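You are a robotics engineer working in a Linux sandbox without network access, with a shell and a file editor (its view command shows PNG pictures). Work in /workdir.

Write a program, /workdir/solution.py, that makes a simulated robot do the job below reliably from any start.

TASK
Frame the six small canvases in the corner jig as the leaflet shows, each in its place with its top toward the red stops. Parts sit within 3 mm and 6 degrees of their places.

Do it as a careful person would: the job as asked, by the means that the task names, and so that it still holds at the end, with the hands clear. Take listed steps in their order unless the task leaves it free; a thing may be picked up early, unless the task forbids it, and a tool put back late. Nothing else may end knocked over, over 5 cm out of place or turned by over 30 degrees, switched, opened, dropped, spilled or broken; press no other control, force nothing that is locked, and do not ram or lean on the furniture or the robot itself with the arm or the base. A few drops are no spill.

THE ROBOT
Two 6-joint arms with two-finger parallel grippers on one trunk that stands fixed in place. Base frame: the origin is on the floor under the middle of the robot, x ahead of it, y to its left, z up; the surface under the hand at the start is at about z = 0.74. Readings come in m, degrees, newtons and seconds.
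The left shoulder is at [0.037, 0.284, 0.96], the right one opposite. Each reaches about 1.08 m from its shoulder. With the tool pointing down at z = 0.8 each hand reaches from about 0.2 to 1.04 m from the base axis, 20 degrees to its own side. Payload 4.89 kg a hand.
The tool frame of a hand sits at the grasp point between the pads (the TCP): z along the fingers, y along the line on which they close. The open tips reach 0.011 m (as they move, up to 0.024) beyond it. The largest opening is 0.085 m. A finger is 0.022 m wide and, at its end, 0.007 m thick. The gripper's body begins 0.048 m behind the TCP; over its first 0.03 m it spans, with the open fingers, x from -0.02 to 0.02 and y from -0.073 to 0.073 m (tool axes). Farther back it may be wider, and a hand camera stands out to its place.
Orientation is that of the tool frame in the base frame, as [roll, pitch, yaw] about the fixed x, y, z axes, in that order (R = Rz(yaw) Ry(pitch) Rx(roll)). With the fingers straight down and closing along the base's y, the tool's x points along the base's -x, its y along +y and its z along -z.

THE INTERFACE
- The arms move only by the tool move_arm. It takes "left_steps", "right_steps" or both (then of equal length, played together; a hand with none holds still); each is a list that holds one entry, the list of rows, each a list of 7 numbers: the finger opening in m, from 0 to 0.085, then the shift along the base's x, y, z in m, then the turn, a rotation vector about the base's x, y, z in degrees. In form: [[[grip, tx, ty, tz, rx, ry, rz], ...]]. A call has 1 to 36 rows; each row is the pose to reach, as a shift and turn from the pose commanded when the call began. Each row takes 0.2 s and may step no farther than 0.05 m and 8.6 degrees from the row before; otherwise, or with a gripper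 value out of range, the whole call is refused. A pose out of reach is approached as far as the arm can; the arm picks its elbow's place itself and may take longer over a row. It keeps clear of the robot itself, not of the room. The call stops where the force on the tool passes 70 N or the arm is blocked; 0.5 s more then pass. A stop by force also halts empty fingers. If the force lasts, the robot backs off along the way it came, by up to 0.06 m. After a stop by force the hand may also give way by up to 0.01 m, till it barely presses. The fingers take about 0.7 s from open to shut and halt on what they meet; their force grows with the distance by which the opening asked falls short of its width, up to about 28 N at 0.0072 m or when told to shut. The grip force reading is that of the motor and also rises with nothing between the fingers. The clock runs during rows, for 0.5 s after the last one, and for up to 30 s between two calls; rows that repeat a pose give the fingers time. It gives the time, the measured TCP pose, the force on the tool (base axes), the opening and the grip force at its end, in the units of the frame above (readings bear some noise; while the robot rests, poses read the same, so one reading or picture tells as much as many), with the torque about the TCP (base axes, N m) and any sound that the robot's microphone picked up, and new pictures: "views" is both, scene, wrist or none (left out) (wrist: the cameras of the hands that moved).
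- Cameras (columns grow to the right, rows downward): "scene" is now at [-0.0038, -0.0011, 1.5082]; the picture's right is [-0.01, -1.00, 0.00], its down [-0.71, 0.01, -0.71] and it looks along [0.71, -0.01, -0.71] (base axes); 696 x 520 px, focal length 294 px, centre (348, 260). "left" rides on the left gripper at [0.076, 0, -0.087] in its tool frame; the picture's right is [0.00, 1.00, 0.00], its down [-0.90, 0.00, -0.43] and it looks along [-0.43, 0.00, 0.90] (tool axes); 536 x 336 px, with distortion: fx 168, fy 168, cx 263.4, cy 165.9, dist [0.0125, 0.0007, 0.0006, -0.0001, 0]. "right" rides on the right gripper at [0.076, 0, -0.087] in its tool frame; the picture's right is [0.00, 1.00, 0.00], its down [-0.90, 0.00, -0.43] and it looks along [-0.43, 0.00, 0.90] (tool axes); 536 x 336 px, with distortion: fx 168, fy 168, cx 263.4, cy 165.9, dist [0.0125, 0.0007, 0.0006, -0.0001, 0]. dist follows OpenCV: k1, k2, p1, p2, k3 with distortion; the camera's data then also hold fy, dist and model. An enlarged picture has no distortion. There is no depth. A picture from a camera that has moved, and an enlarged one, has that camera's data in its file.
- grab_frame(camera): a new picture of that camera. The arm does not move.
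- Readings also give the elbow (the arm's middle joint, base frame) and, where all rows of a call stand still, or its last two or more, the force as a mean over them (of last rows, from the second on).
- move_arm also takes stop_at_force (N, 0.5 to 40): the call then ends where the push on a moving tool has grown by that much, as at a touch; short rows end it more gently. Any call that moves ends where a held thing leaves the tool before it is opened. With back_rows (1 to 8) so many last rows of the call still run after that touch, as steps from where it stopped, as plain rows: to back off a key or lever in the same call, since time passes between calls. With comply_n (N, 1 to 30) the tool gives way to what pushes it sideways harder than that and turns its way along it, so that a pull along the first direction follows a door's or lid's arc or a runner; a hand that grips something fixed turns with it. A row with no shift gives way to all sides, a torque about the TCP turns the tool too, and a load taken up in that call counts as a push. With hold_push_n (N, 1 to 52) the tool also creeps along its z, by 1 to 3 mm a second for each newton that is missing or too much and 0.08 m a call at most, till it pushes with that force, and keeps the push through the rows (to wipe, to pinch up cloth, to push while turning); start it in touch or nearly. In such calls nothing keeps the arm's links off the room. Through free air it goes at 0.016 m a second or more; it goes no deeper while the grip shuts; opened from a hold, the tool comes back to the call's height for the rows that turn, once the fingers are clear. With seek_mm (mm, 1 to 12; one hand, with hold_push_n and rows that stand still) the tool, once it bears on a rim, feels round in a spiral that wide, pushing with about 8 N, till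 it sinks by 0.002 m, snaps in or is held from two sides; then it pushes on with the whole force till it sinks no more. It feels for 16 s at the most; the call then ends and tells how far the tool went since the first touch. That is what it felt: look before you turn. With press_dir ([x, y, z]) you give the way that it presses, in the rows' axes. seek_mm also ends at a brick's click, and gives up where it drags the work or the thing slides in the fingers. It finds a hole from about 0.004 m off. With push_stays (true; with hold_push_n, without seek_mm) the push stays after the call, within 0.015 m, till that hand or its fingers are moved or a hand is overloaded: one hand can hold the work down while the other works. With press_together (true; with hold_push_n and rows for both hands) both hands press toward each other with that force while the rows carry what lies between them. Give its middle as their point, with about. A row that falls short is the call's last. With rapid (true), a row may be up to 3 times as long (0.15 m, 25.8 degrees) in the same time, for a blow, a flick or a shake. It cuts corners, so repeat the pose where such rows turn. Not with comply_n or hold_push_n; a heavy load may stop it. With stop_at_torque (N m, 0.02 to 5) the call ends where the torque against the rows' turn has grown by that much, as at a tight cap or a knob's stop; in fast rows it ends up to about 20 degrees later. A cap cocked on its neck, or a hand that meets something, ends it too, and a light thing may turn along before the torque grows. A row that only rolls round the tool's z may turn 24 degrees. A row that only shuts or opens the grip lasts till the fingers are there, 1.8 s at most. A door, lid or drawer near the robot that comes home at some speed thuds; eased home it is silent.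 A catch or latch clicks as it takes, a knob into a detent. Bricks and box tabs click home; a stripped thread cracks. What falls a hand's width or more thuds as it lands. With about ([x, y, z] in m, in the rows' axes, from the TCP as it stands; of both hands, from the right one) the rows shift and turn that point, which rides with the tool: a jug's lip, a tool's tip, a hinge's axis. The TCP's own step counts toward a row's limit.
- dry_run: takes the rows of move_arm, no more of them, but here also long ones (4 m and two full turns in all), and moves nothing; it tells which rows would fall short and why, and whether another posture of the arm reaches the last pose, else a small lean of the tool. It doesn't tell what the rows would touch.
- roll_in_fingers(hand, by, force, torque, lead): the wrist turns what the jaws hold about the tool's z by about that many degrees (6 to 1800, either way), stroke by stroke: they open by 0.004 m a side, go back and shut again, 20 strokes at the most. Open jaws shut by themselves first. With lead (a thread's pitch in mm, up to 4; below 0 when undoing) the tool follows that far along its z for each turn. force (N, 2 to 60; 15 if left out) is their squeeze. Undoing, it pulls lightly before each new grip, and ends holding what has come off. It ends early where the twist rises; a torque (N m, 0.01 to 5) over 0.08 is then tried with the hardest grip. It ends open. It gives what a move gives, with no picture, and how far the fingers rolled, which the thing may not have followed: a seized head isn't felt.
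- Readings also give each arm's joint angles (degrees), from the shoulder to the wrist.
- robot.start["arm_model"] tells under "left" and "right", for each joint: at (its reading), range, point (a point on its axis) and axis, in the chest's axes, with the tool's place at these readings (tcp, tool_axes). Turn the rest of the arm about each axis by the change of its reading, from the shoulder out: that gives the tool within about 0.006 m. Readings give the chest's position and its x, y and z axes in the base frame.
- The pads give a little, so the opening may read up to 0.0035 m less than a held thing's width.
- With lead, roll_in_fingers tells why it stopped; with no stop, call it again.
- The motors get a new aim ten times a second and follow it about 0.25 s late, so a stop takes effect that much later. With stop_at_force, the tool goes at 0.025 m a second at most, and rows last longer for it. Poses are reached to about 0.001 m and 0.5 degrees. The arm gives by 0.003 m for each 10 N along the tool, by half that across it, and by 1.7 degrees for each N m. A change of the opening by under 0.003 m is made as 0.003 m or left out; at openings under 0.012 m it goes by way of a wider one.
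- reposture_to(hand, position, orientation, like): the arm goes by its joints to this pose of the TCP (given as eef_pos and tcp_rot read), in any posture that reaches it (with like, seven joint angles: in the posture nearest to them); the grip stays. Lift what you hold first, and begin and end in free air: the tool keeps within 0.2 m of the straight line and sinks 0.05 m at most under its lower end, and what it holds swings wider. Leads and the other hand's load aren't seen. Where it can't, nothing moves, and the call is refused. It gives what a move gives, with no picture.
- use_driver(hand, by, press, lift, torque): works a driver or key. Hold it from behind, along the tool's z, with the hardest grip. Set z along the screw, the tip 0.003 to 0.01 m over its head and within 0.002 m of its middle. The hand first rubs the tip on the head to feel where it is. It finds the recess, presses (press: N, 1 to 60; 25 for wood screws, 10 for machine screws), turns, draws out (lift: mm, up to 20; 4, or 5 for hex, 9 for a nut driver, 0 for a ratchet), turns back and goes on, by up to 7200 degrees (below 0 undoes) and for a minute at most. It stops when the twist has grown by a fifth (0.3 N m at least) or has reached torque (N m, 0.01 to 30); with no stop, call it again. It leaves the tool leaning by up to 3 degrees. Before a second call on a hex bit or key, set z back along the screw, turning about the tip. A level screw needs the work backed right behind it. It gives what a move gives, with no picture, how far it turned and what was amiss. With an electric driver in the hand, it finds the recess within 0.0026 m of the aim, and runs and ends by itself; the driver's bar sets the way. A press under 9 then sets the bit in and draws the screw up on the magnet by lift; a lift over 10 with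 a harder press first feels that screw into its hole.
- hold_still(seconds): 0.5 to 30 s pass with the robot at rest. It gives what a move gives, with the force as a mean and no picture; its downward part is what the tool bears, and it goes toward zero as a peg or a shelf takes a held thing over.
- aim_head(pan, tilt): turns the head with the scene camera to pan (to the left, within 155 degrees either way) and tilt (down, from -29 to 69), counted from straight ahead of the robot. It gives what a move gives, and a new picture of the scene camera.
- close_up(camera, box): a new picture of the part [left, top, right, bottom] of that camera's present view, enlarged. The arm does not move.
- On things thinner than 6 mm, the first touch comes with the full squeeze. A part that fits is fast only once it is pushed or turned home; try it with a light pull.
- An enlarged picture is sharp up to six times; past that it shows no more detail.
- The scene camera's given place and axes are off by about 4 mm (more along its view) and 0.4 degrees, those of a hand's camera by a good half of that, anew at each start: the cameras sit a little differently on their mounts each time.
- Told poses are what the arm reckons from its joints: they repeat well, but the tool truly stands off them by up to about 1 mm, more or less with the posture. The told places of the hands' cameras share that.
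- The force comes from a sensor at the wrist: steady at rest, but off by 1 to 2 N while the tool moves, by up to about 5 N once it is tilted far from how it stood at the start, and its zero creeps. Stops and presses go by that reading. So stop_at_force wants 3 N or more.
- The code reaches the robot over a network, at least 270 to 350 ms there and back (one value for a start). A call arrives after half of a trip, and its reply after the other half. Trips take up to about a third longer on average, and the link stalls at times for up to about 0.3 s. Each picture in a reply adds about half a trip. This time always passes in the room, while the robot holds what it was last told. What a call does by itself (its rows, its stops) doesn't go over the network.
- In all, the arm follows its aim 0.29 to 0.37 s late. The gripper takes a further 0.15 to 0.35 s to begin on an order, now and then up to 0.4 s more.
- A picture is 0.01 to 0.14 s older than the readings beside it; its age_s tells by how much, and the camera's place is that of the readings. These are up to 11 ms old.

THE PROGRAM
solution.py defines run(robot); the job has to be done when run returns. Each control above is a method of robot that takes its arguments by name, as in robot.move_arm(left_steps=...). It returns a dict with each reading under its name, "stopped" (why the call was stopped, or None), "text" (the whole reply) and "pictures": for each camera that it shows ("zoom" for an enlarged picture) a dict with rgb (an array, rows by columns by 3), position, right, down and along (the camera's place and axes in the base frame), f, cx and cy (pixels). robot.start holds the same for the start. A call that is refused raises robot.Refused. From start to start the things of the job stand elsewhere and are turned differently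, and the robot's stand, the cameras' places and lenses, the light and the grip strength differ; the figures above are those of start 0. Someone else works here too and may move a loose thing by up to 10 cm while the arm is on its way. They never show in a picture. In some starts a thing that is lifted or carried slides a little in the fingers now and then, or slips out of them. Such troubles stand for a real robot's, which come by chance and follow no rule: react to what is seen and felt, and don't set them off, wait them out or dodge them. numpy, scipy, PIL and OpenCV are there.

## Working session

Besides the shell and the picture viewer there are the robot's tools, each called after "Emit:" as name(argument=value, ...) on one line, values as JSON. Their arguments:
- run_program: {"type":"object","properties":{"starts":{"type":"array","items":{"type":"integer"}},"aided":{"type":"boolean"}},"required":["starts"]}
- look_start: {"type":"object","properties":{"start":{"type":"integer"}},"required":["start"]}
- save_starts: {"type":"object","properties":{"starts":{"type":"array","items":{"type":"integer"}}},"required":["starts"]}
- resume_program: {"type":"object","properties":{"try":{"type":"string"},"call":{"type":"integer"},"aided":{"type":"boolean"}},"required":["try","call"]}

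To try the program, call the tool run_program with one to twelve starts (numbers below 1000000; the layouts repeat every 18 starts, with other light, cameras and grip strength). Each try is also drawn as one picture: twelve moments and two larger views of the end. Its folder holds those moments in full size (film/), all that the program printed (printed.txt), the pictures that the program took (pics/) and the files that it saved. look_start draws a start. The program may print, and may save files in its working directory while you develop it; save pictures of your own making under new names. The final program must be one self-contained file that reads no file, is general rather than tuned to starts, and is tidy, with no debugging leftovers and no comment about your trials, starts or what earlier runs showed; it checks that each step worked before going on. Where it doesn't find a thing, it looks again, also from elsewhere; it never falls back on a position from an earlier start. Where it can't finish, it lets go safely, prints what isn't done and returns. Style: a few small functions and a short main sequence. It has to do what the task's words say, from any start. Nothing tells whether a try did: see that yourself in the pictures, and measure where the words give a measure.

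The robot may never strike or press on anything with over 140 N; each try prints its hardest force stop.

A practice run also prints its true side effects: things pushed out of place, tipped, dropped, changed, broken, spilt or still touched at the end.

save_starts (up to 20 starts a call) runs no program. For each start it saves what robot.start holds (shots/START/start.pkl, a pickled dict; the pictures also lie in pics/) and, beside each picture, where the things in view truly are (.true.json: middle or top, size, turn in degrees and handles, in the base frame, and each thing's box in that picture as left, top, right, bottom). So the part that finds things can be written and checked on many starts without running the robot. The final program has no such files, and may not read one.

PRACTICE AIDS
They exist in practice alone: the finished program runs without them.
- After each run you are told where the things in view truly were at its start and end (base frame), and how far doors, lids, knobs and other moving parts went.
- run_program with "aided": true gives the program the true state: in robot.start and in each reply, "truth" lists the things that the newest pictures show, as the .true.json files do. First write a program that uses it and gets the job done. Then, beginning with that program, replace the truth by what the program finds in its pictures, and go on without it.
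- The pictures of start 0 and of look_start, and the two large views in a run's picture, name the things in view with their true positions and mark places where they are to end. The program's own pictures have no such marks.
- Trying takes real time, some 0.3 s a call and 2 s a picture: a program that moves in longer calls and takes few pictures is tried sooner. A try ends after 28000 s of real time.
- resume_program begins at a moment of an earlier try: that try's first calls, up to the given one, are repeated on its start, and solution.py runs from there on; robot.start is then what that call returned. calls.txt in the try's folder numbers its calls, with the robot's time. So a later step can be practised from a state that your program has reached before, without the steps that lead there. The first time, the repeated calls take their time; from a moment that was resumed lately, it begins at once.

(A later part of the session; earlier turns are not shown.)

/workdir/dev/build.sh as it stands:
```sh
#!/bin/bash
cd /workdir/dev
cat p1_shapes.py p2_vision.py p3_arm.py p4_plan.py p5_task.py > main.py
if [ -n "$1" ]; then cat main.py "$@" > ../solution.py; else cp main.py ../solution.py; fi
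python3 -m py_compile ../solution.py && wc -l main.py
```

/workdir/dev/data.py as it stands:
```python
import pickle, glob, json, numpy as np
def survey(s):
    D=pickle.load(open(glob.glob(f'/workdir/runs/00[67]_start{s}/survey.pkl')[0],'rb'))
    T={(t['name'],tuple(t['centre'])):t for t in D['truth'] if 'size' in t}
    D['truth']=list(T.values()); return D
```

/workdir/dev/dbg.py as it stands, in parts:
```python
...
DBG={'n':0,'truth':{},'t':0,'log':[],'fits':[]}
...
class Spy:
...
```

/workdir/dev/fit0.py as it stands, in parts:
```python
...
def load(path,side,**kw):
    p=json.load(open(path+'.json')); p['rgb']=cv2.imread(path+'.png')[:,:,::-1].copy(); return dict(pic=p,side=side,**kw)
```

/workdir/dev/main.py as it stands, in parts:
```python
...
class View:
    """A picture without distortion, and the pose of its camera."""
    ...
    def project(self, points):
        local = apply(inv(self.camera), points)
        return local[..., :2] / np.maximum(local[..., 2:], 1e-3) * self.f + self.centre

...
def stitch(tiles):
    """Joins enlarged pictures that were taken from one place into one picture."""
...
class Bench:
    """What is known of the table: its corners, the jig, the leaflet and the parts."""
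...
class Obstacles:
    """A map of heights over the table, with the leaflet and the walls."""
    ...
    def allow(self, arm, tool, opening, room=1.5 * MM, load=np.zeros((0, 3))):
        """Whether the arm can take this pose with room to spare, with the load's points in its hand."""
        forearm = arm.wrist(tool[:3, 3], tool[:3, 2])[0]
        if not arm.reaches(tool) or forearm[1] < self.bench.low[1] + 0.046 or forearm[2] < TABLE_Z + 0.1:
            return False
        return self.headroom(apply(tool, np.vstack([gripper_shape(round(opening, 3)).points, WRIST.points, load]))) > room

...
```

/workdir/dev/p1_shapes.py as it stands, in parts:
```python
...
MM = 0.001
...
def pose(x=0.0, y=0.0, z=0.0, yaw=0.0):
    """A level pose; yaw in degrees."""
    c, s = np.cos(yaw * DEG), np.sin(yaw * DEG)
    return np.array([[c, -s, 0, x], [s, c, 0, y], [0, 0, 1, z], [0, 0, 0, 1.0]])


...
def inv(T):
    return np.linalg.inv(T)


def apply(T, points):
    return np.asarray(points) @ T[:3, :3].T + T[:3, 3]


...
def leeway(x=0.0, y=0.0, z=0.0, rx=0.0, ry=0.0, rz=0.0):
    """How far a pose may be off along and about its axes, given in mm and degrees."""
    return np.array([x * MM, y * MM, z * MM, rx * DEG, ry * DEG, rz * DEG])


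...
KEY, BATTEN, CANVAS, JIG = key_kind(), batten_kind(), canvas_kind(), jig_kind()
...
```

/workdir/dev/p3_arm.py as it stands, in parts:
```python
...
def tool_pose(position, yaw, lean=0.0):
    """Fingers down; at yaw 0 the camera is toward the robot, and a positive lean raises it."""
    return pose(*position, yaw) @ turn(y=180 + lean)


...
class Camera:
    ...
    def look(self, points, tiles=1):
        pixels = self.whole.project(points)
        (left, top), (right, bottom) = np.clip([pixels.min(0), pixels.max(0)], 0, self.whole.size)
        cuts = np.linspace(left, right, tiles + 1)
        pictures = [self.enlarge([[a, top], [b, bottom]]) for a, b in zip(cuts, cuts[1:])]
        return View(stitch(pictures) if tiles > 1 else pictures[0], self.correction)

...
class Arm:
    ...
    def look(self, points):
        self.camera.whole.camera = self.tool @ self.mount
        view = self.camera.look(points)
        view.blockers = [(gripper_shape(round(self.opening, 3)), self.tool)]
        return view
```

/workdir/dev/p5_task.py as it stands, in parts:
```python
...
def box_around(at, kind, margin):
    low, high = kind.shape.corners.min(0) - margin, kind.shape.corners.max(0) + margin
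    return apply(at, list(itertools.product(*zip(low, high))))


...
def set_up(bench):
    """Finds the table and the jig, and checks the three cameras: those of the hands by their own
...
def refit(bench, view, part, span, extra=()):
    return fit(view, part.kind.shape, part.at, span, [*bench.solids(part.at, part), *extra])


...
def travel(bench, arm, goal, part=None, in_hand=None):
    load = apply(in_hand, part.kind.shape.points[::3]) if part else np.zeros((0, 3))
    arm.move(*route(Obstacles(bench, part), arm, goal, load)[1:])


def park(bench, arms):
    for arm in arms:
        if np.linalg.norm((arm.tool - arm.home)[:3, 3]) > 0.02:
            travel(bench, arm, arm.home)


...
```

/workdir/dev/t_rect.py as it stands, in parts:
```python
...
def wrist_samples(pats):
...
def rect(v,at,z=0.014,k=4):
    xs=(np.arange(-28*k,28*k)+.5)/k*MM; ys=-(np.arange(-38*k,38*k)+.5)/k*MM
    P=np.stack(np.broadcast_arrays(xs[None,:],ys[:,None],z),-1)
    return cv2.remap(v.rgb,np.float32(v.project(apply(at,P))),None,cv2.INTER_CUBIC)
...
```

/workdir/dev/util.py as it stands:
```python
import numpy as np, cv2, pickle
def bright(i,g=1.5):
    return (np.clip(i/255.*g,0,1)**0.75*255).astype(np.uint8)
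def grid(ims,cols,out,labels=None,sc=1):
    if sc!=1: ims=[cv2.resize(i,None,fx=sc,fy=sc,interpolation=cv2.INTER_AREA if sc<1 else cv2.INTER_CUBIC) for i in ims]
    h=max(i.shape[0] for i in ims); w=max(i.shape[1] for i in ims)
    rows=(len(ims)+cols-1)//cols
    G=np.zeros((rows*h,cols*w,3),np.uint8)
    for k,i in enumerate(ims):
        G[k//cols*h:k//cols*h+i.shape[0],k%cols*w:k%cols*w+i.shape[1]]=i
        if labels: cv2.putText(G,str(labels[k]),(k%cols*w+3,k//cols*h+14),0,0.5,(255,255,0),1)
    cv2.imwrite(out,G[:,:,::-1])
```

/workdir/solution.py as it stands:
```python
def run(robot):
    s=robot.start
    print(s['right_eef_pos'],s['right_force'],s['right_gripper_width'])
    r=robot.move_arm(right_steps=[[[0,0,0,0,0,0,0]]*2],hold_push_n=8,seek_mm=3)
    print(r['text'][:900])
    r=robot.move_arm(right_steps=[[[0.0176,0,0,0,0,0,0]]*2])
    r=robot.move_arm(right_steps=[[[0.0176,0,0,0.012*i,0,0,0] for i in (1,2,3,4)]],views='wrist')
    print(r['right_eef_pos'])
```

View /tmp/g.png

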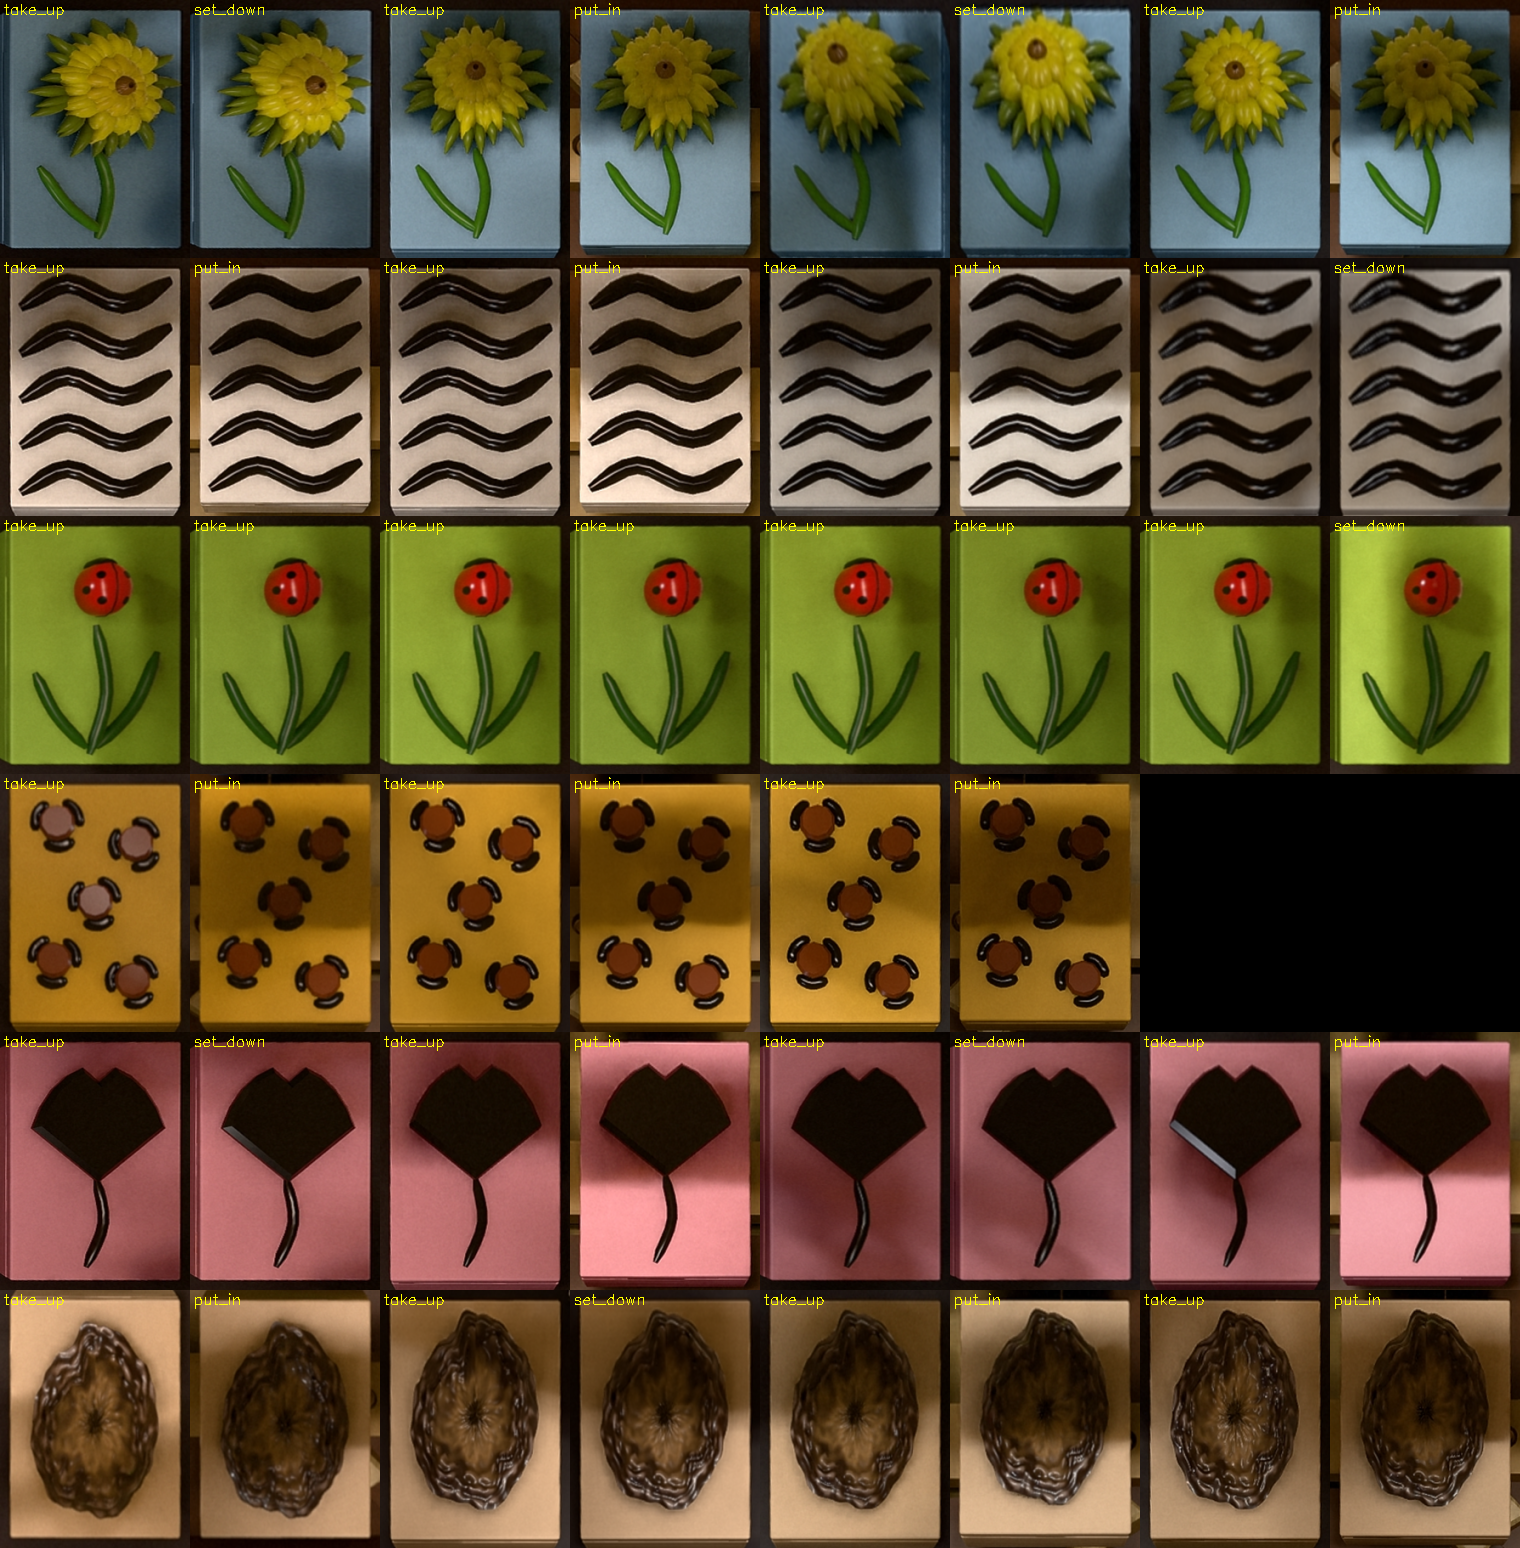

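```bash
cd /workdir/dev; cat > t_z.py <<'E'
from t_rect import *
S=[s for s in wrist_samples(['011','012']) if s[0]=='zebra']
ims=[]
for s in (S[0],S[2],S[7]):
    print(apply(inv(s[3]),s[2].camera[:3,3]).round(3), s[2].f)
    a=rect(s[2],s[3],0.015,8); b=a[::-1,::-1]
    def n(i):
        g=i.astype(np.float32).sum(2); return np.clip(g/cv2.GaussianBlur(cv2.dilate(g,np.ones((61,61))),(0,0),20),0,1)*255
    ims+=[bright(a,1.2)]; ims+=[np.dstack([n(a),n(b),n(b)]).astype(np.uint8)]
grid(ims[0::2]+ims[1::2],3,'/tmp/g.png')
from data import *
ims=[]
for s in range(18):
    D=survey(s); full=View(D['full']); v=View(stitch(D['tiles']))
    low,high,jig,lf,P=pickle.load(open(f'/tmp/bench{s}.pkl','rb')) if glob.glob(f'/tmp/bench{s}.pkl') else [None]*5
    if lf is None: print('no',s); continue
    u=np.linspace(.21,-.21,420); w=np.linspace(1,0,300)
    Pn=np.stack(np.broadcast_arrays(.151*w[:,None],u[None],.262*w[:,None]),-1)
    ims.append(bright(cv2.remap(full.rgb,np.float32(full.project(apply(lf,Pn))),None,cv2.INTER_CUBIC),1.1))
grid(ims,5,'/tmp/g2.png',list(range(18)),sc=0.75)
E
OMP_NUM_THREADS=1 timeout 300 python3 t_z.py
```

```text
[-0.003 -0.077  0.16 ] 507.6
[-0.003 -0.077  0.161] 507.6
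[ 0.003 -0.111  0.119] 454.0
```

View /tmp/g.png

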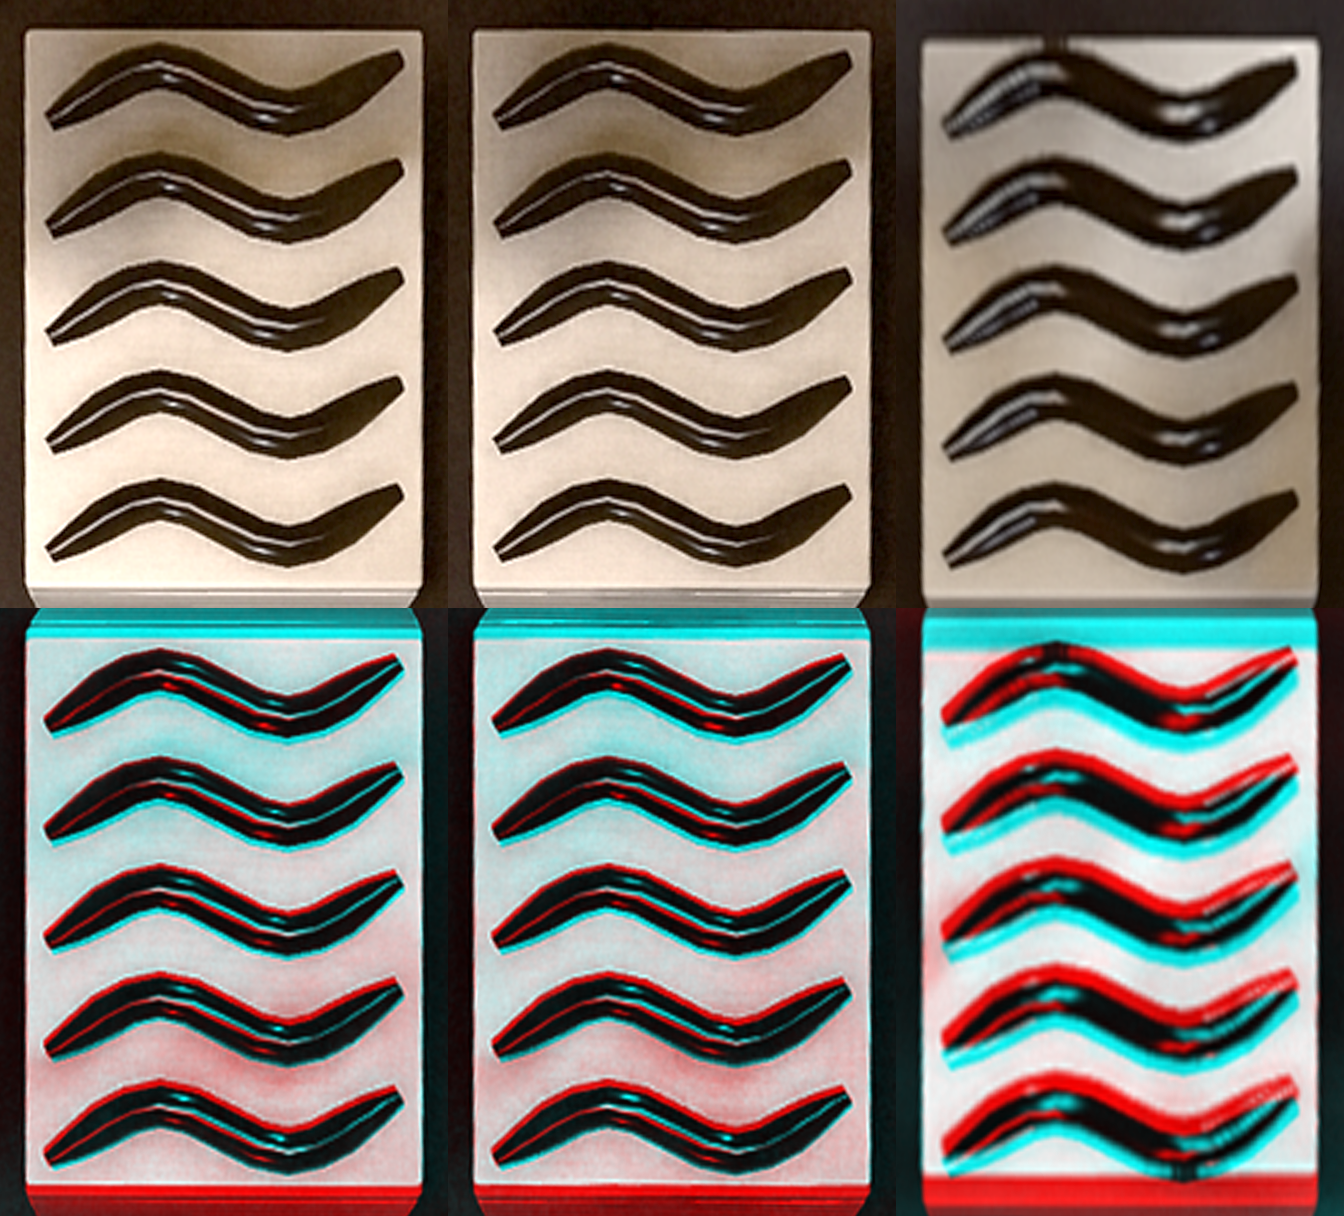

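View /tmp/g2.png

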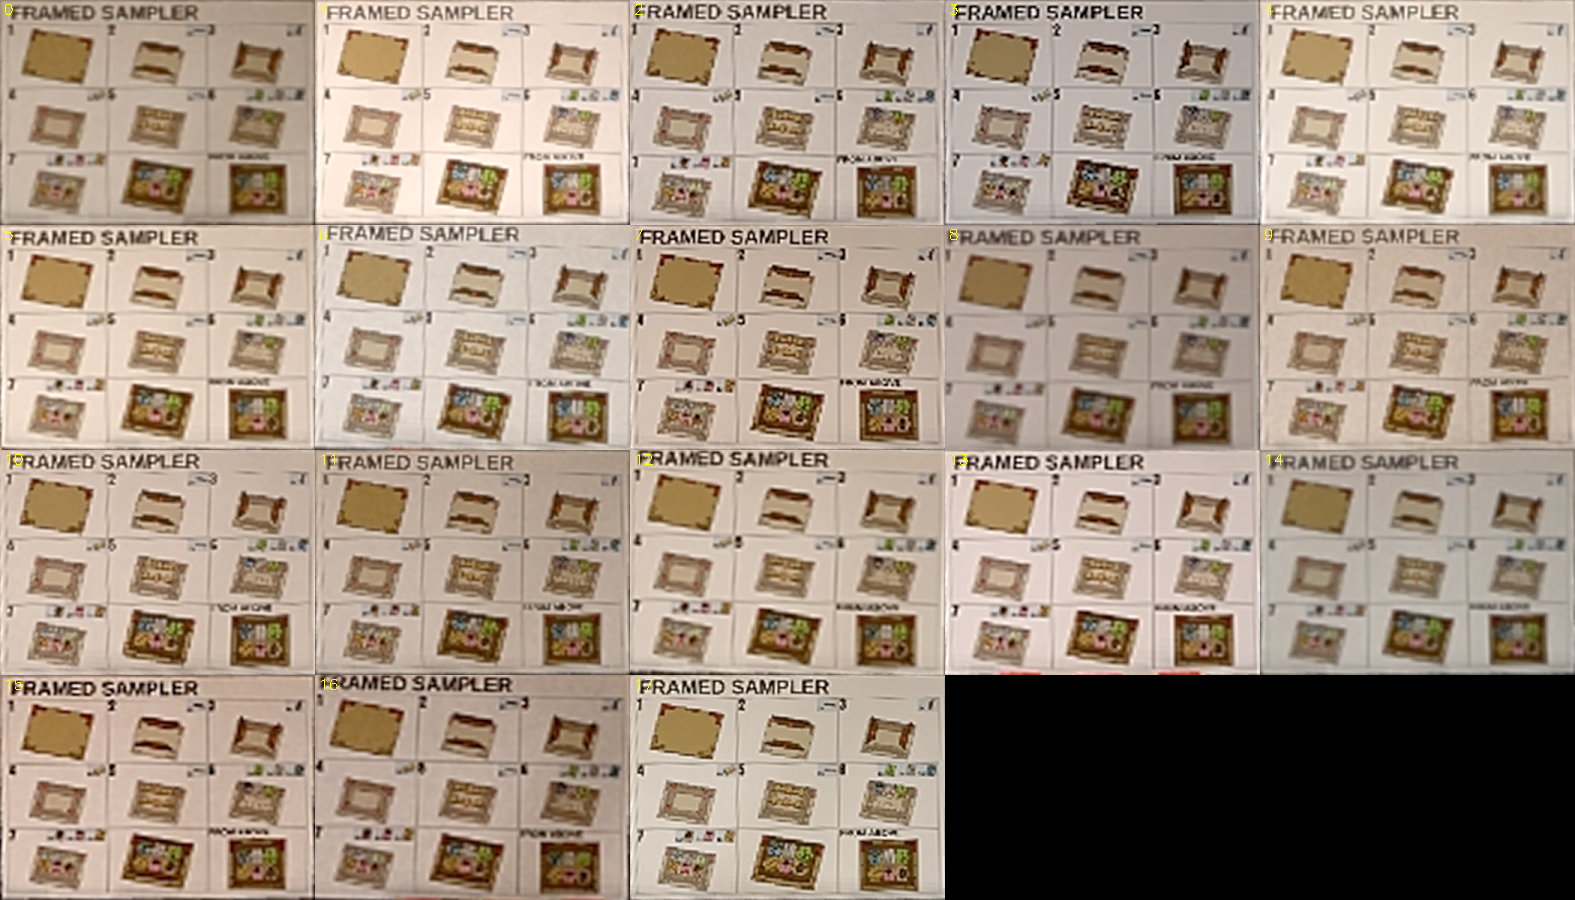

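```bash
cd /workdir/dev; cat > t_z.py <<'E'
from t_rect import *
np.set_printoptions(suppress=True,precision=2,linewidth=220)
S=[s for s in wrist_samples(['011','012']) if s[0]=='zebra']
X=np.array([-21.5,-20,-18,-16,-14,-12,-10,-8,-6,-4,-2]); X=np.r_[X,0,-X[::-1]]
print(X)
for s in S:
    v,at=s[2],s[3]; ys=np.arange(-34.5,34.5,.05); W=[];C=[]
    for x in X:
        P=np.stack(np.broadcast_arrays(x+np.array([-.4,0,.4])[:,None],ys[None],15),-1)*MM
        g=cv2.remap(np.float32(v.rgb),np.float32(v.project(apply(at,P))),None,cv2.INTER_CUBIC).sum(2).mean(0)
        bg=ndimage.gaussian_filter1d(ndimage.maximum_filter1d(g,200),40); d=g/bg<.55
        d=ndimage.binary_closing(d,np.ones(50)); lab,n=ndimage.label(d)
        segs=[ys[lab==i] for i in range(1,n+1)]; segs=[q for q in segs if abs(q.mean())<20]
        W.append(np.mean([np.ptp(q) for q in segs])); C.append(np.mean([q.mean() for q in segs]))
    W=np.array(W);C=np.array(C)
    print(apply(inv(at),v.camera[:3,3]).round(3)); print(' W',W); print('  dW',(W[::-1]-W)[:11],' sumC',(C[::-1]+C)[:12])
print(C)
E
OMP_NUM_THREADS=1 timeout 300 python3 t_z.py; python3 - <<'E'
import json,glob
T=json.load(open(glob.glob('/workdir/shots/0/**/*scene*.true.json',recursive=True)[0]))
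L=T if isinstance(T,list) else T.get('things',T)
for t in L:
    if 'zebra' in str(t) or 'jig' in str(t) or 'leaf' in str(t): print(t)
E
```

```text
[-21.5 -20.  -18.  -16.  -14.  -12.  -10.   -8.   -6.   -4.   -2.    0.    2.    4.    6.    8.   10.   12.   14.   16.   18.   20.   21.5]
[-0.   -0.08  0.16]
 W [2.78 4.18 5.3  6.08 6.25 6.12 5.68 5.7  5.72 6.   6.17 6.18 6.18 5.93 5.58 5.55 5.53 5.92 6.02 5.88 5.18 4.08 3.  ]
  dW [ 0.22 -0.1  -0.12 -0.2  -0.23 -0.2  -0.15 -0.15 -0.13 -0.07  0.02]  sumC [-0.58 -0.67 -0.66 -0.68 -0.67 -0.67 -0.63 -0.63 -0.58 -0.57 -0.59 -0.62]
[-0.01 -0.07  0.17]
 W [2.65 4.08 5.17 5.92 6.03 5.93 5.52 5.5  5.55 5.85 6.02 6.07 5.98 5.72 5.47 5.4  5.45 5.75 5.92 5.8  5.03 3.97 2.93]
  dW [ 0.28 -0.12 -0.13 -0.12 -0.12 -0.18 -0.07 -0.1  -0.08 -0.13 -0.03]  sumC [1.19 1.12 1.1  1.09 1.06 1.07 1.12 1.07 1.09 1.05 1.02 1.03]
[-0.   -0.08  0.16]
 W [2.68 4.12 5.33 6.1  6.23 6.1  5.68 5.67 5.7  5.98 6.17 6.2  6.15 5.88 5.6  5.53 5.55 5.92 6.02 5.92 5.23 4.1  3.  ]
  dW [ 0.32 -0.02 -0.1  -0.18 -0.22 -0.18 -0.13 -0.13 -0.1  -0.1  -0.02]  sumC [-0.66 -0.76 -0.72 -0.73 -0.71 -0.74 -0.68 -0.65 -0.65 -0.65 -0.63 -0.6 ]
[-0.   -0.07  0.16]
 W [2.73 4.08 5.18 5.95 6.12 6.   5.6  5.58 5.58 5.9  6.07 6.07 5.98 5.78 5.48 5.5  5.45 5.78 5.93 5.85 5.08 4.08 2.95]
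  dW [ 0.22  0.   -0.1  -0.1  -0.18 -0.22 -0.15 -0.08 -0.1  -0.12 -0.08]  sumC [1.21 1.12 1.12 1.13 1.07 1.09 1.14 1.16 1.13 1.12 1.02 1.1 ]
[-0.   -0.07  0.16]
 W [2.48 3.97 5.13 6.1  6.23 6.13 5.65 5.62 5.68 5.93 6.2  6.12 6.13 5.83 5.57 5.5  5.55 6.12 6.02 5.9  5.22 4.08 3.05]
  dW [ 0.57  0.12  0.08 -0.2  -0.22 -0.02 -0.1  -0.12 -0.12 -0.1  -0.07]  sumC [-0.65 -0.84 -0.79 -0.77 -0.74 -0.63 -0.67 -0.64 -0.66 -0.68 -0.77 -0.82]
[-0.   -0.07  0.15]
 W [2.72 4.13 5.23 6.05 6.17 6.05 5.7  5.82 5.72 5.92 6.17 6.17 6.17 5.92 5.9  6.   5.93 5.95 6.1  5.95 5.3  4.23 3.12]
  dW [ 0.4   0.1   0.07 -0.1  -0.07 -0.1   0.23  0.18  0.18  0.    0.  ]  sumC [-0.55 -0.6  -0.65 -0.53 -0.55 -0.53 -0.37 -0.38 -0.43 -0.55 -0.62 -0.63]
[ 0.   -0.11  0.12]
 W [2.72 4.53 5.82 6.83 6.93 6.78 6.38 6.3  6.25 6.58 6.75 6.72 6.72 6.47 6.25 6.17 6.2  6.55 6.72 6.55 5.7  4.47 3.35]
  dW [ 0.63 -0.07 -0.12 -0.28 -0.22 -0.23 -0.18 -0.13  0.   -0.12 -0.03]  sumC [-2.37 -2.4  -2.23 -2.03 -1.96 -1.97 -1.89 -1.93 -1.93 -1.98 -2.02 -2.02]
[ 0.   -0.11  0.12]
 W [2.67 4.5  5.88 6.87 6.93 6.82 6.32 6.27 6.18 6.57 6.73 6.77 6.73 6.5  6.27 6.23 6.27 6.58 6.75 6.52 5.65 4.37 3.23]
  dW [ 0.57 -0.13 -0.23 -0.35 -0.18 -0.23 -0.05 -0.03  0.08 -0.07  0.  ]  sumC [-2.37 -2.52 -2.25 -2.11 -2.01 -2.03 -1.96 -1.93 -2.01 -2.07 -2.07 -2.07]
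[ 0.   -0.08  0.16]
 W [2.37 3.87 5.05 5.88 6.05 5.92 5.52 5.43 5.47 5.77 5.92 5.95 5.93 5.67 5.47 5.38 5.42 5.78 5.93 5.82 5.03 3.9  2.8 ]
  dW [ 0.43  0.03 -0.02 -0.07 -0.12 -0.13 -0.1  -0.05  0.   -0.1   0.02]  sumC [-0.77 -0.88 -0.86 -0.85 -0.81 -0.8  -0.75 -0.78 -0.75 -0.85 -0.88 -0.85]
[ 0.   -0.08  0.16]
 W [2.67 4.03 5.22 5.97 6.08 5.98 5.7  5.93 5.72 5.87 6.08 6.03 6.02 5.8  5.52 5.43 5.5  5.78 6.   5.87 5.17 4.05 2.98]
  dW [ 0.32  0.02 -0.05 -0.1  -0.08 -0.2  -0.2  -0.5  -0.2  -0.07 -0.07]  sumC [-0.73 -0.76 -0.78 -0.73 -0.81 -0.78 -0.78 -0.95 -0.85 -0.8  -0.88 -0.8 ]
[-3.65 -2.87 -1.68 -0.43  0.52  1.47  2.13  2.35  2.09  1.55  0.57 -0.4  -1.46 -2.35 -2.94 -3.3  -2.92 -2.26 -1.33 -0.3   0.9   2.11  2.92]
{'name': 'zebra canvas', 'centre': [0.881, -0.336, 0.748], 'size': [0.051, 0.07, 0.016], 'yaw': -103.0, 'tilt': 0, 'foot_top_z': [0.74, 0.756], 'box': [422, 232, 435, 247]}
```

```bash
cd /workdir/dev; python3 - <<'E'
from data import *
for m in ('dandelion','zebra','ladybird','leopard','ginkgo','knot'):
    print(m.ljust(10),[int(next((t['yaw'] for t in survey(s)['truth'] if t['name'].startswith(m)),999)) for s in range(18)])
print([t for t in survey(0)['truth'] if 'canvas' in t['name']])
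print(set(t['name'] for t in survey(0)['truth']))
import pickle,glob
D=pickle.load(open(glob.glob(f'/workdir/runs/006_start0/survey.pkl')[0],'rb'))
print([t for t in D['truth'] if 'size' not in t][:8])
E
```

```text
dandelion  [-99, 92, -133, -98, -118, 179, 55, -1, -92, -89, -3, -25, -140, -85, 142, 2, 30, -70]
zebra      [-103, 47, -144, 3, 100, -84, -102, -89, 174, -144, -169, -87, -93, 42, 176, 98, -102, -42]
ladybird   [-10, 0, -88, -145, 24, -123, -85, 83, -12, -86, -107, 50, 74, 40, 89, 96, 73, -54]
leopard    [149, -174, 29, 27, -144, -32, -52, 138, 91, -68, -24, 60, -26, 108, -21, 100, 60, 133]
ginkgo     [-87, -131, -14, 146, 114, -60, -90, -145, 136, 12, -41, -44, -90, -106, 106, -101, -79, -66]
knot       [72, 4, -112, 154, -104, -70, -83, -89, -94, -8, -107, -89, -65, -95, -168, -42, -7, 92]
[{'name': 'dandelion canvas', 'centre': [0.946, -0.51, 0.751], 'size': [0.05, 0.07, 0.022], 'yaw': -99.0, 'tilt': 0, 'foot_top_z': [0.74, 0.762]}, {'name': 'zebra canvas', 'centre': [0.881, -0.336, 0.748], 'size': [0.051, 0.07, 0.016], 'yaw': -103.0, 'tilt': 0, 'foot_top_z': [0.74, 0.756]}, {'name': 'ladybird canvas', 'centre': [0.976, 0.234, 0.751], 'size': [0.05, 0.07, 0.022], 'yaw': -10.0, 'tilt': 0, 'foot_top_z': [0.74, 0.762]}, {'name': 'leopard canvas', 'centre': [0.939, 0.361, 0.748], 'size': [0.05, 0.07, 0.015], 'yaw': 149.0, 'tilt': 0, 'foot_top_z': [0.74, 0.755]}, {'name': 'ginkgo canvas', 'centre': [0.895, -0.432, 0.748], 'size': [0.05, 0.07, 0.016], 'yaw': -87.0, 'tilt': 0, 'foot_top_z': [0.74, 0.756]}, {'name': 'knot canvas', 'centre': [0.867, 0.262, 0.75], 'size': [0.05, 0.07, 0.02], 'yaw': 72.0, 'tilt': 0, 'foot_top_z': [0.74, 0.76]}]
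{'bow tie key', 'leopard canvas', 'short frame bar', 'ginkgo canvas', 'ladybird canvas', 'mounting batten', 'long frame bar', 'dandelion canvas', 'zebra canvas', 'knot canvas'}
[]
```

```bash
cd /workdir/dev; cat > x2.py <<'E'

def run(robot):
    spy=Spy(robot); bench=Bench(spy); set_up(bench); out=[]
    part=next(p for p in bench.parts if p.motif=='zebra')
    for arm in bench.arms:
        n=0
        for lean,h,back in ((0,0.065,0.0),(25,0.03,0.03),(25,0.06,0.03)):
            for yaw in (0,90,180,270):
                tool=part.at@pose(yaw=yaw)@tool_pose((0,0,0.02+h),0,lean)@pose(-back)
                if not Obstacles(bench).allow(arm,tool,0.085,0.004): continue
                try: travel(bench,arm,tool)
                except Setback: continue
                view=arm.look(box_around(part.at,CANVAS,0.006))
                at,score=refit(bench,view,part,leeway(6,6,2,rz=5)); n+=1
                out.append(dict(who='%d %d'%(lean,yaw),rgb=view.rgb,camera=view.camera,f=view.f,centre=view.centre,at=at,truth=DBG.get('last'),tool=arm.tool))
        park(bench,[arm])
        if n>5: break
    pickle.dump(out,open('fits.pkl','wb')); print(len(out)); print(' '*2600+'.')
E
./build.sh dbg.py x2.py
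```

```text
982 main.py
```

Emit:
run_program(starts=[0,1,3], aided=true)

```text
start 0: the program ran to its end; ended at 61 s after 23 calls; force stops 0; side effects: none; picture: runs/014_start0/film.png
truly, at the start (base frame, m): long frame bar middle [0.71, 0.083, 0.752], turned 7.0 degrees; short frame bar middle [0.673, 0.181, 0.752], turned 174.0 degrees; long frame bar middle [0.689, -0.301, 0.752], turned 0.0 degrees; short frame bar middle [0.681, -0.373, 0.752], turned 176.0 degrees; bow tie key middle [0.615, -0.209, 0.747], turned 29.0 degrees; bow tie key middle [0.993, -0.44, 0.747], turned -18.0 degrees; bow tie key middle [0.823, 0.147, 0.747], turned -176.0 degrees; bow tie key middle [0.88, 0.119, 0.747], turned -103.0 degrees; mounting batten middle [0.696, 0.382, 0.748], turned 143.0 degrees; mounting batten middle [0.717, -0.462, 0.748], turned 11.0 degrees; dandelion canvas middle [0.946, -0.51, 0.751], turned -99.0 degrees; zebra canvas middle [0.881, -0.336, 0.748], turned -103.0 degrees; ladybird canvas middle [0.976, 0.234, 0.751], turned -10.0 degrees; leopard canvas middle [0.939, 0.361, 0.748], turned 149.0 degrees; ginkgo canvas middle [0.895, -0.432, 0.748], turned -87.0 degrees; knot canvas middle [0.867, 0.262, 0.75], turned 72.0 degrees
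truly, at the end (base frame, m): long frame bar middle [0.71, 0.083, 0.752], turned 7.0 degrees; short frame bar middle [0.673, 0.181, 0.752], turned 174.0 degrees; long frame bar middle [0.689, -0.301, 0.752], turned 0.0 degrees; short frame bar middle [0.681, -0.373, 0.752], turned 176.0 degrees; bow tie key middle [0.615, -0.209, 0.747], turned 29.0 degrees; bow tie key middle [0.993, -0.44, 0.747], turned -18.0 degrees; bow tie key middle [0.823, 0.147, 0.747], turned -176.0 degrees; bow tie key middle [0.88, 0.119, 0.747], turned -103.0 degrees; mounting batten middle [0.696, 0.382, 0.748], turned 143.0 degrees; mounting batten middle [0.717, -0.462, 0.748], turned 11.0 degrees; dandelion canvas middle [0.946, -0.51, 0.751], turned -99.0 degrees; zebra canvas middle [0.881, -0.336, 0.748], turned -103.0 degrees; ladybird canvas middle [0.976, 0.234, 0.751], turned -10.0 degrees; leopard canvas middle [0.939, 0.361, 0.748], turned 149.0 degrees; ginkgo canvas middle [0.895, -0.432, 0.748], turned -87.0 degrees; knot canvas middle [0.867, 0.262, 0.75], turned 72.0 degrees
                                                                                                                                                                                                                                                                                                                                                                                                                                                                                                                                                                                                                                                                                                                                                                                                                                                                                                                                                                                                                                                                                                                                                                                                                                                                                                                                                          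                                                                                                                                                                                                                                                                                                                                                                                                                                                                                                                                                                                                                                                                                                                                                                                                                                                                                                                                                                                                                                                                                                                                                                                                                                        .

start 1: the program ran to its end; ended at 80 s after 27 calls; force stops 0; side effects: none; picture: runs/014_start1/film.png
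truly, at the start (base frame, m): long frame bar middle [0.555, -0.007, 0.752], turned 0.0 degrees; short frame bar middle [0.571, 0.062, 0.752], turned 4.0 degrees; long frame bar middle [0.565, -0.398, 0.752], turned 0.0 degrees; short frame bar middle [0.549, -0.481, 0.752], turned 2.0 degrees; bow tie key middle [0.459, -0.352, 0.747], turned -156.0 degrees; bow tie key middle [0.707, -0.536, 0.747], turned 43.0 degrees; bow tie key middle [0.447, 0.231, 0.747], turned -123.0 degrees; bow tie key middle [0.522, 0.134, 0.747], turned -49.0 degrees; mounting batten middle [0.722, 0.22, 0.748], turned 70.0 degrees; mounting batten middle [0.548, -0.56, 0.748], turned -4.0 degrees; dandelion canvas middle [0.657, -0.636, 0.751], turned 92.0 degrees; zebra canvas middle [0.448, -0.282, 0.748], turned 47.0 degrees; ladybird canvas middle [0.714, -0.006, 0.751], turned 0.0 degrees; leopard canvas middle [0.514, 0.315, 0.748], turned -174.0 degrees; ginkgo canvas middle [0.866, -0.591, 0.748], turned -131.0 degrees; knot canvas middle [0.845, 0.089, 0.75], turned 4.0 degrees
truly, at the end (base frame, m): long frame bar middle [0.555, -0.007, 0.752], turned 0.0 degrees; short frame bar middle [0.571, 0.062, 0.752], turned 4.0 degrees; long frame bar middle [0.565, -0.398, 0.752], turned 0.0 degrees; short frame bar middle [0.549, -0.481, 0.752], turned 2.0 degrees; bow tie key middle [0.459, -0.352, 0.747], turned -156.0 degrees; bow tie key middle [0.707, -0.536, 0.747], turned 43.0 degrees; bow tie key middle [0.447, 0.231, 0.747], turned -123.0 degrees; bow tie key middle [0.522, 0.134, 0.747], turned -49.0 degrees; mounting batten middle [0.722, 0.22, 0.748], turned 70.0 degrees; mounting batten middle [0.548, -0.56, 0.748], turned -4.0 degrees; dandelion canvas middle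 [0.657, -0.636, 0.751], turned 92.0 degrees; zebra canvas middle [0.448, -0.282, 0.748], turned 47.0 degrees; ladybird canvas middle [0.714, -0.006, 0.751], turned 0.0 degrees; leopard canvas middle [0.514, 0.315, 0.748], turned -174.0 degrees; ginkgo canvas middle [0.866, -0.591, 0.748], turned -131.0 degrees; knot canvas middle [0.845, 0.089, 0.75], turned 4.0 degrees
                                                                                                                                                                                                                                                                                                                                                                                                                                                                                                                                                                                                                                                                                                                                                                                                                                                                                                                                                                                                                                                                                                                                                                                                                                                                                                                                                                                                                                                                                                                                                                                                                                                                                                                                                                                                                                                                                                                                                                                                                                                                                                          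                                                                                                                                                                                                                                                                                                                                                                                                                                                                                        .

start 3: the program ran to its end; ended at 60 s after 21 calls; force stops 0; side effects: none; picture: runs/014_start3/film.png
truly, at the start (base frame, m): long frame bar middle [0.73, 0.084, 0.752], turned 5.0 degrees; short frame bar middle [0.699, 0.162, 0.752], turned 4.0 degrees; long frame bar middle [0.716, -0.275, 0.752], turned 6.0 degrees; short frame bar middle [0.674, -0.375, 0.752], turned -3.0 degrees; bow tie key middle [0.863, -0.306, 0.747], turned -116.0 degrees; bow tie key middle [0.995, 0.187, 0.747], turned -13.0 degrees; bow tie key middle [0.597, 0.234, 0.747], turned 22.0 degrees; mounting batten middle [0.695, 0.325, 0.748], turned 83.0 degrees; mounting batten middle [0.701, -0.461, 0.748], turned 2.0 degrees; dandelion canvas middle [0.739, -0.54, 0.751], turned -98.0 degrees; zebra canvas middle [0.888, -0.388, 0.748], turned 3.0 degrees; ladybird canvas middle [1.038, 0.264, 0.751], turned -145.0 degrees; leopard canvas middle [0.898, 0.21, 0.748], turned 27.0 degrees; ginkgo canvas middle [1.045, -0.442, 0.748], turned 146.0 degrees; knot canvas middle [0.804, 0.377, 0.75], turned 154.0 degrees; teal t-shirt middle [0.722, 0.624, 0.766], its own corners (two of the hem, then the upper outer ends) [[0.74, 0.616, 0.741], [0.706, 0.675, 0.741], [0.684, 0.711, 0.745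], [0.788, 0.551, 0.741]], the middle of its top edge [0.722, 0.739, 0.741], 24% lying open
truly, at the end (base frame, m): long frame bar middle [0.73, 0.084, 0.752], turned 5.0 degrees; short frame bar middle [0.699, 0.162, 0.752], turned 4.0 degrees; long frame bar middle [0.716, -0.275, 0.752], turned 6.0 degrees; short frame bar middle [0.674, -0.375, 0.752], turned -3.0 degrees; bow tie key middle [0.863, -0.306, 0.747], turned -116.0 degrees; bow tie key middle [0.995, 0.187, 0.747], turned -13.0 degrees; bow tie key middle [0.597, 0.234, 0.747], turned 22.0 degrees; mounting batten middle [0.695, 0.325, 0.748], turned 83.0 degrees; mounting batten middle [0.701, -0.461, 0.748], turned 2.0 degrees; dandelion canvas middle [0.739, -0.54, 0.751], turned -98.0 degrees; zebra canvas middle [0.888, -0.388, 0.748], turned 3.0 degrees; ladybird canvas middle [1.038, 0.264, 0.751], turned -145.0 degrees; leopard canvas middle [0.898, 0.21, 0.748], turned 27.0 degrees; ginkgo canvas middle [1.045, -0.442, 0.748], turned 146.0 degrees; knot canvas middle [0.804, 0.377, 0.75], turned 154.0 degrees
                                                                                                                                                                                                                                                                                                                                                                                                                                                                                                                                                                                                                                                                                                                                                                                                                                                                                                                                                                                                                                                                                                                                                                                                                                                                                                                                      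                                                                                                                                                                                                                                                                                                                                                                                                                                                                                                                                                                                                                                                                                                                                                                                                                                                                                                                                                                                                                                                                                                                                                                                                                                                            .
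```

```bash
cd /workdir/dev; cat > t_z.py <<'E'
from t_rect import *
np.set_printoptions(suppress=True,precision=2,linewidth=220)
S=[s for s in wrist_samples(['014']) if s[0]=='zebra']
X=np.array([-21,-18,-16,-14,-12,-10,-8,-6,-4,-2]); X=np.r_[X,0,-X[::-1]]
for s in S:
    v,at=s[2],s[3]; ys=np.arange(-34.5,34.5,.02); W=[];C=[]
    for x in X:
        P=np.stack(np.broadcast_arrays(x+np.array([-.6,-.2,.2,.6])[:,None],ys[None],14),-1)*MM
        g=cv2.remap(np.float32(v.rgb),np.float32(v.project(apply(at,P))),None,cv2.INTER_CUBIC).sum(2).mean(0)
        bg=ndimage.gaussian_filter1d(ndimage.maximum_filter1d(g,500),100); d=g/bg<.55
        d=ndimage.binary_closing(d,np.ones(125)); lab,n=ndimage.label(d)
        segs=[ys[lab==i] for i in range(1,n+1)]; segs=[q for q in segs if abs(q.mean())<20]
        W.append(np.mean([np.ptp(q) for q in segs])); C.append(np.mean([q.mean() for q in segs]))
    W=np.array(W);C=np.array(C)
    print(s[1].ljust(7),(apply(inv(at),v.camera[:3,3])*1000).round(0),int(v.f),'  dW',(W[::-1]-W)[:10],'mean %.2f'%(W[::-1]-W)[1:10].mean())
grid([bright(rect(s[2],s[3],.014,7),1.2) for s in S[-22::3]][:8],4,'/tmp/g.png',[str((apply(inv(s[3]),s[2].camera[:3,3])*1000).round(0)) for s in S[-22::3]])
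E
OMP_NUM_THREADS=1 timeout 300 python3 t_z.py
```

```text
0 0     [-78.   2. 175.] 785   dW [ 0.58  0.37 -0.02  0.08 -0.24 -0.01 -0.03 -0.04  0.21 -0.02] mean 0.03
0 90    [ -3. -77. 175.] 634   dW [ 0.02 -0.08 -0.19 -0.19 -0.23 -0.13 -0.09 -0.06  0.   -0.06] mean -0.11
0 180   [ 76.  -1. 175.] 797   dW [-0.31 -0.29 -0.01 -0.13  0.09 -0.1  -0.04  0.05 -0.09  0.03] mean -0.05
25 180  [  4.  -1. 182.] 753   dW [-0.04 -0.17 -0.19 -0.14 -0.1  -0.08  0.03 -0.15  1.46 -0.05] mean 0.07
0 0     [-75.  -1. 172.] 796   dW [ 0.51  0.38 -0.05  0.07  0.08  0.08  0.07 -0.01  0.23  0.03] mean 0.10
0 180   [ 78.  -2. 174.] 797   dW [-0.43 -0.39 -0.02 -0.08  0.13 -0.02  0.01  0.11 -0.05  0.07] mean -0.03
0 270   [  1.  76. 173.] 641   dW [-0.16 -0.07  0.12  0.13  0.16  0.03  0.06  0.    0.03  0.  ] mean 0.05
25 180  [  6.  -0. 149.] 620   dW [-0.17 -0.17 -0.04  0.03  0.05  0.01  0.01  0.04 -0.03 -0.02] mean -0.01
25 0    [ -5.  -0. 179.] 754   dW [0.05 0.07 0.06 0.11 0.07 0.05 0.05 0.03 0.1  0.03] mean 0.06
25 180  [  7.  -2. 180.] 754   dW [-0.07 -0.09 -0.05 -0.07 -0.07 -0.01  0.01  0.03  0.06  0.01] mean -0.02
0 0     [-70.  -5. 169.] 796   dW [ 0.59  0.37  0.18  0.23 -0.14  0.04 -0.02 -0.05  0.25 -0.07] mean 0.09
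0 90    [  6. -74. 169.] 633   dW [-0.13 -0.08 -0.17 -0.16 -0.17 -0.1  -0.04 -0.01 -0.07 -0.05] mean -0.09
0 270   [ -1.  71. 169.] 641   dW [ 0.07  0.1   0.15  0.1   0.15  0.09  0.05 -0.01  0.09  0.  ] mean 0.08
```

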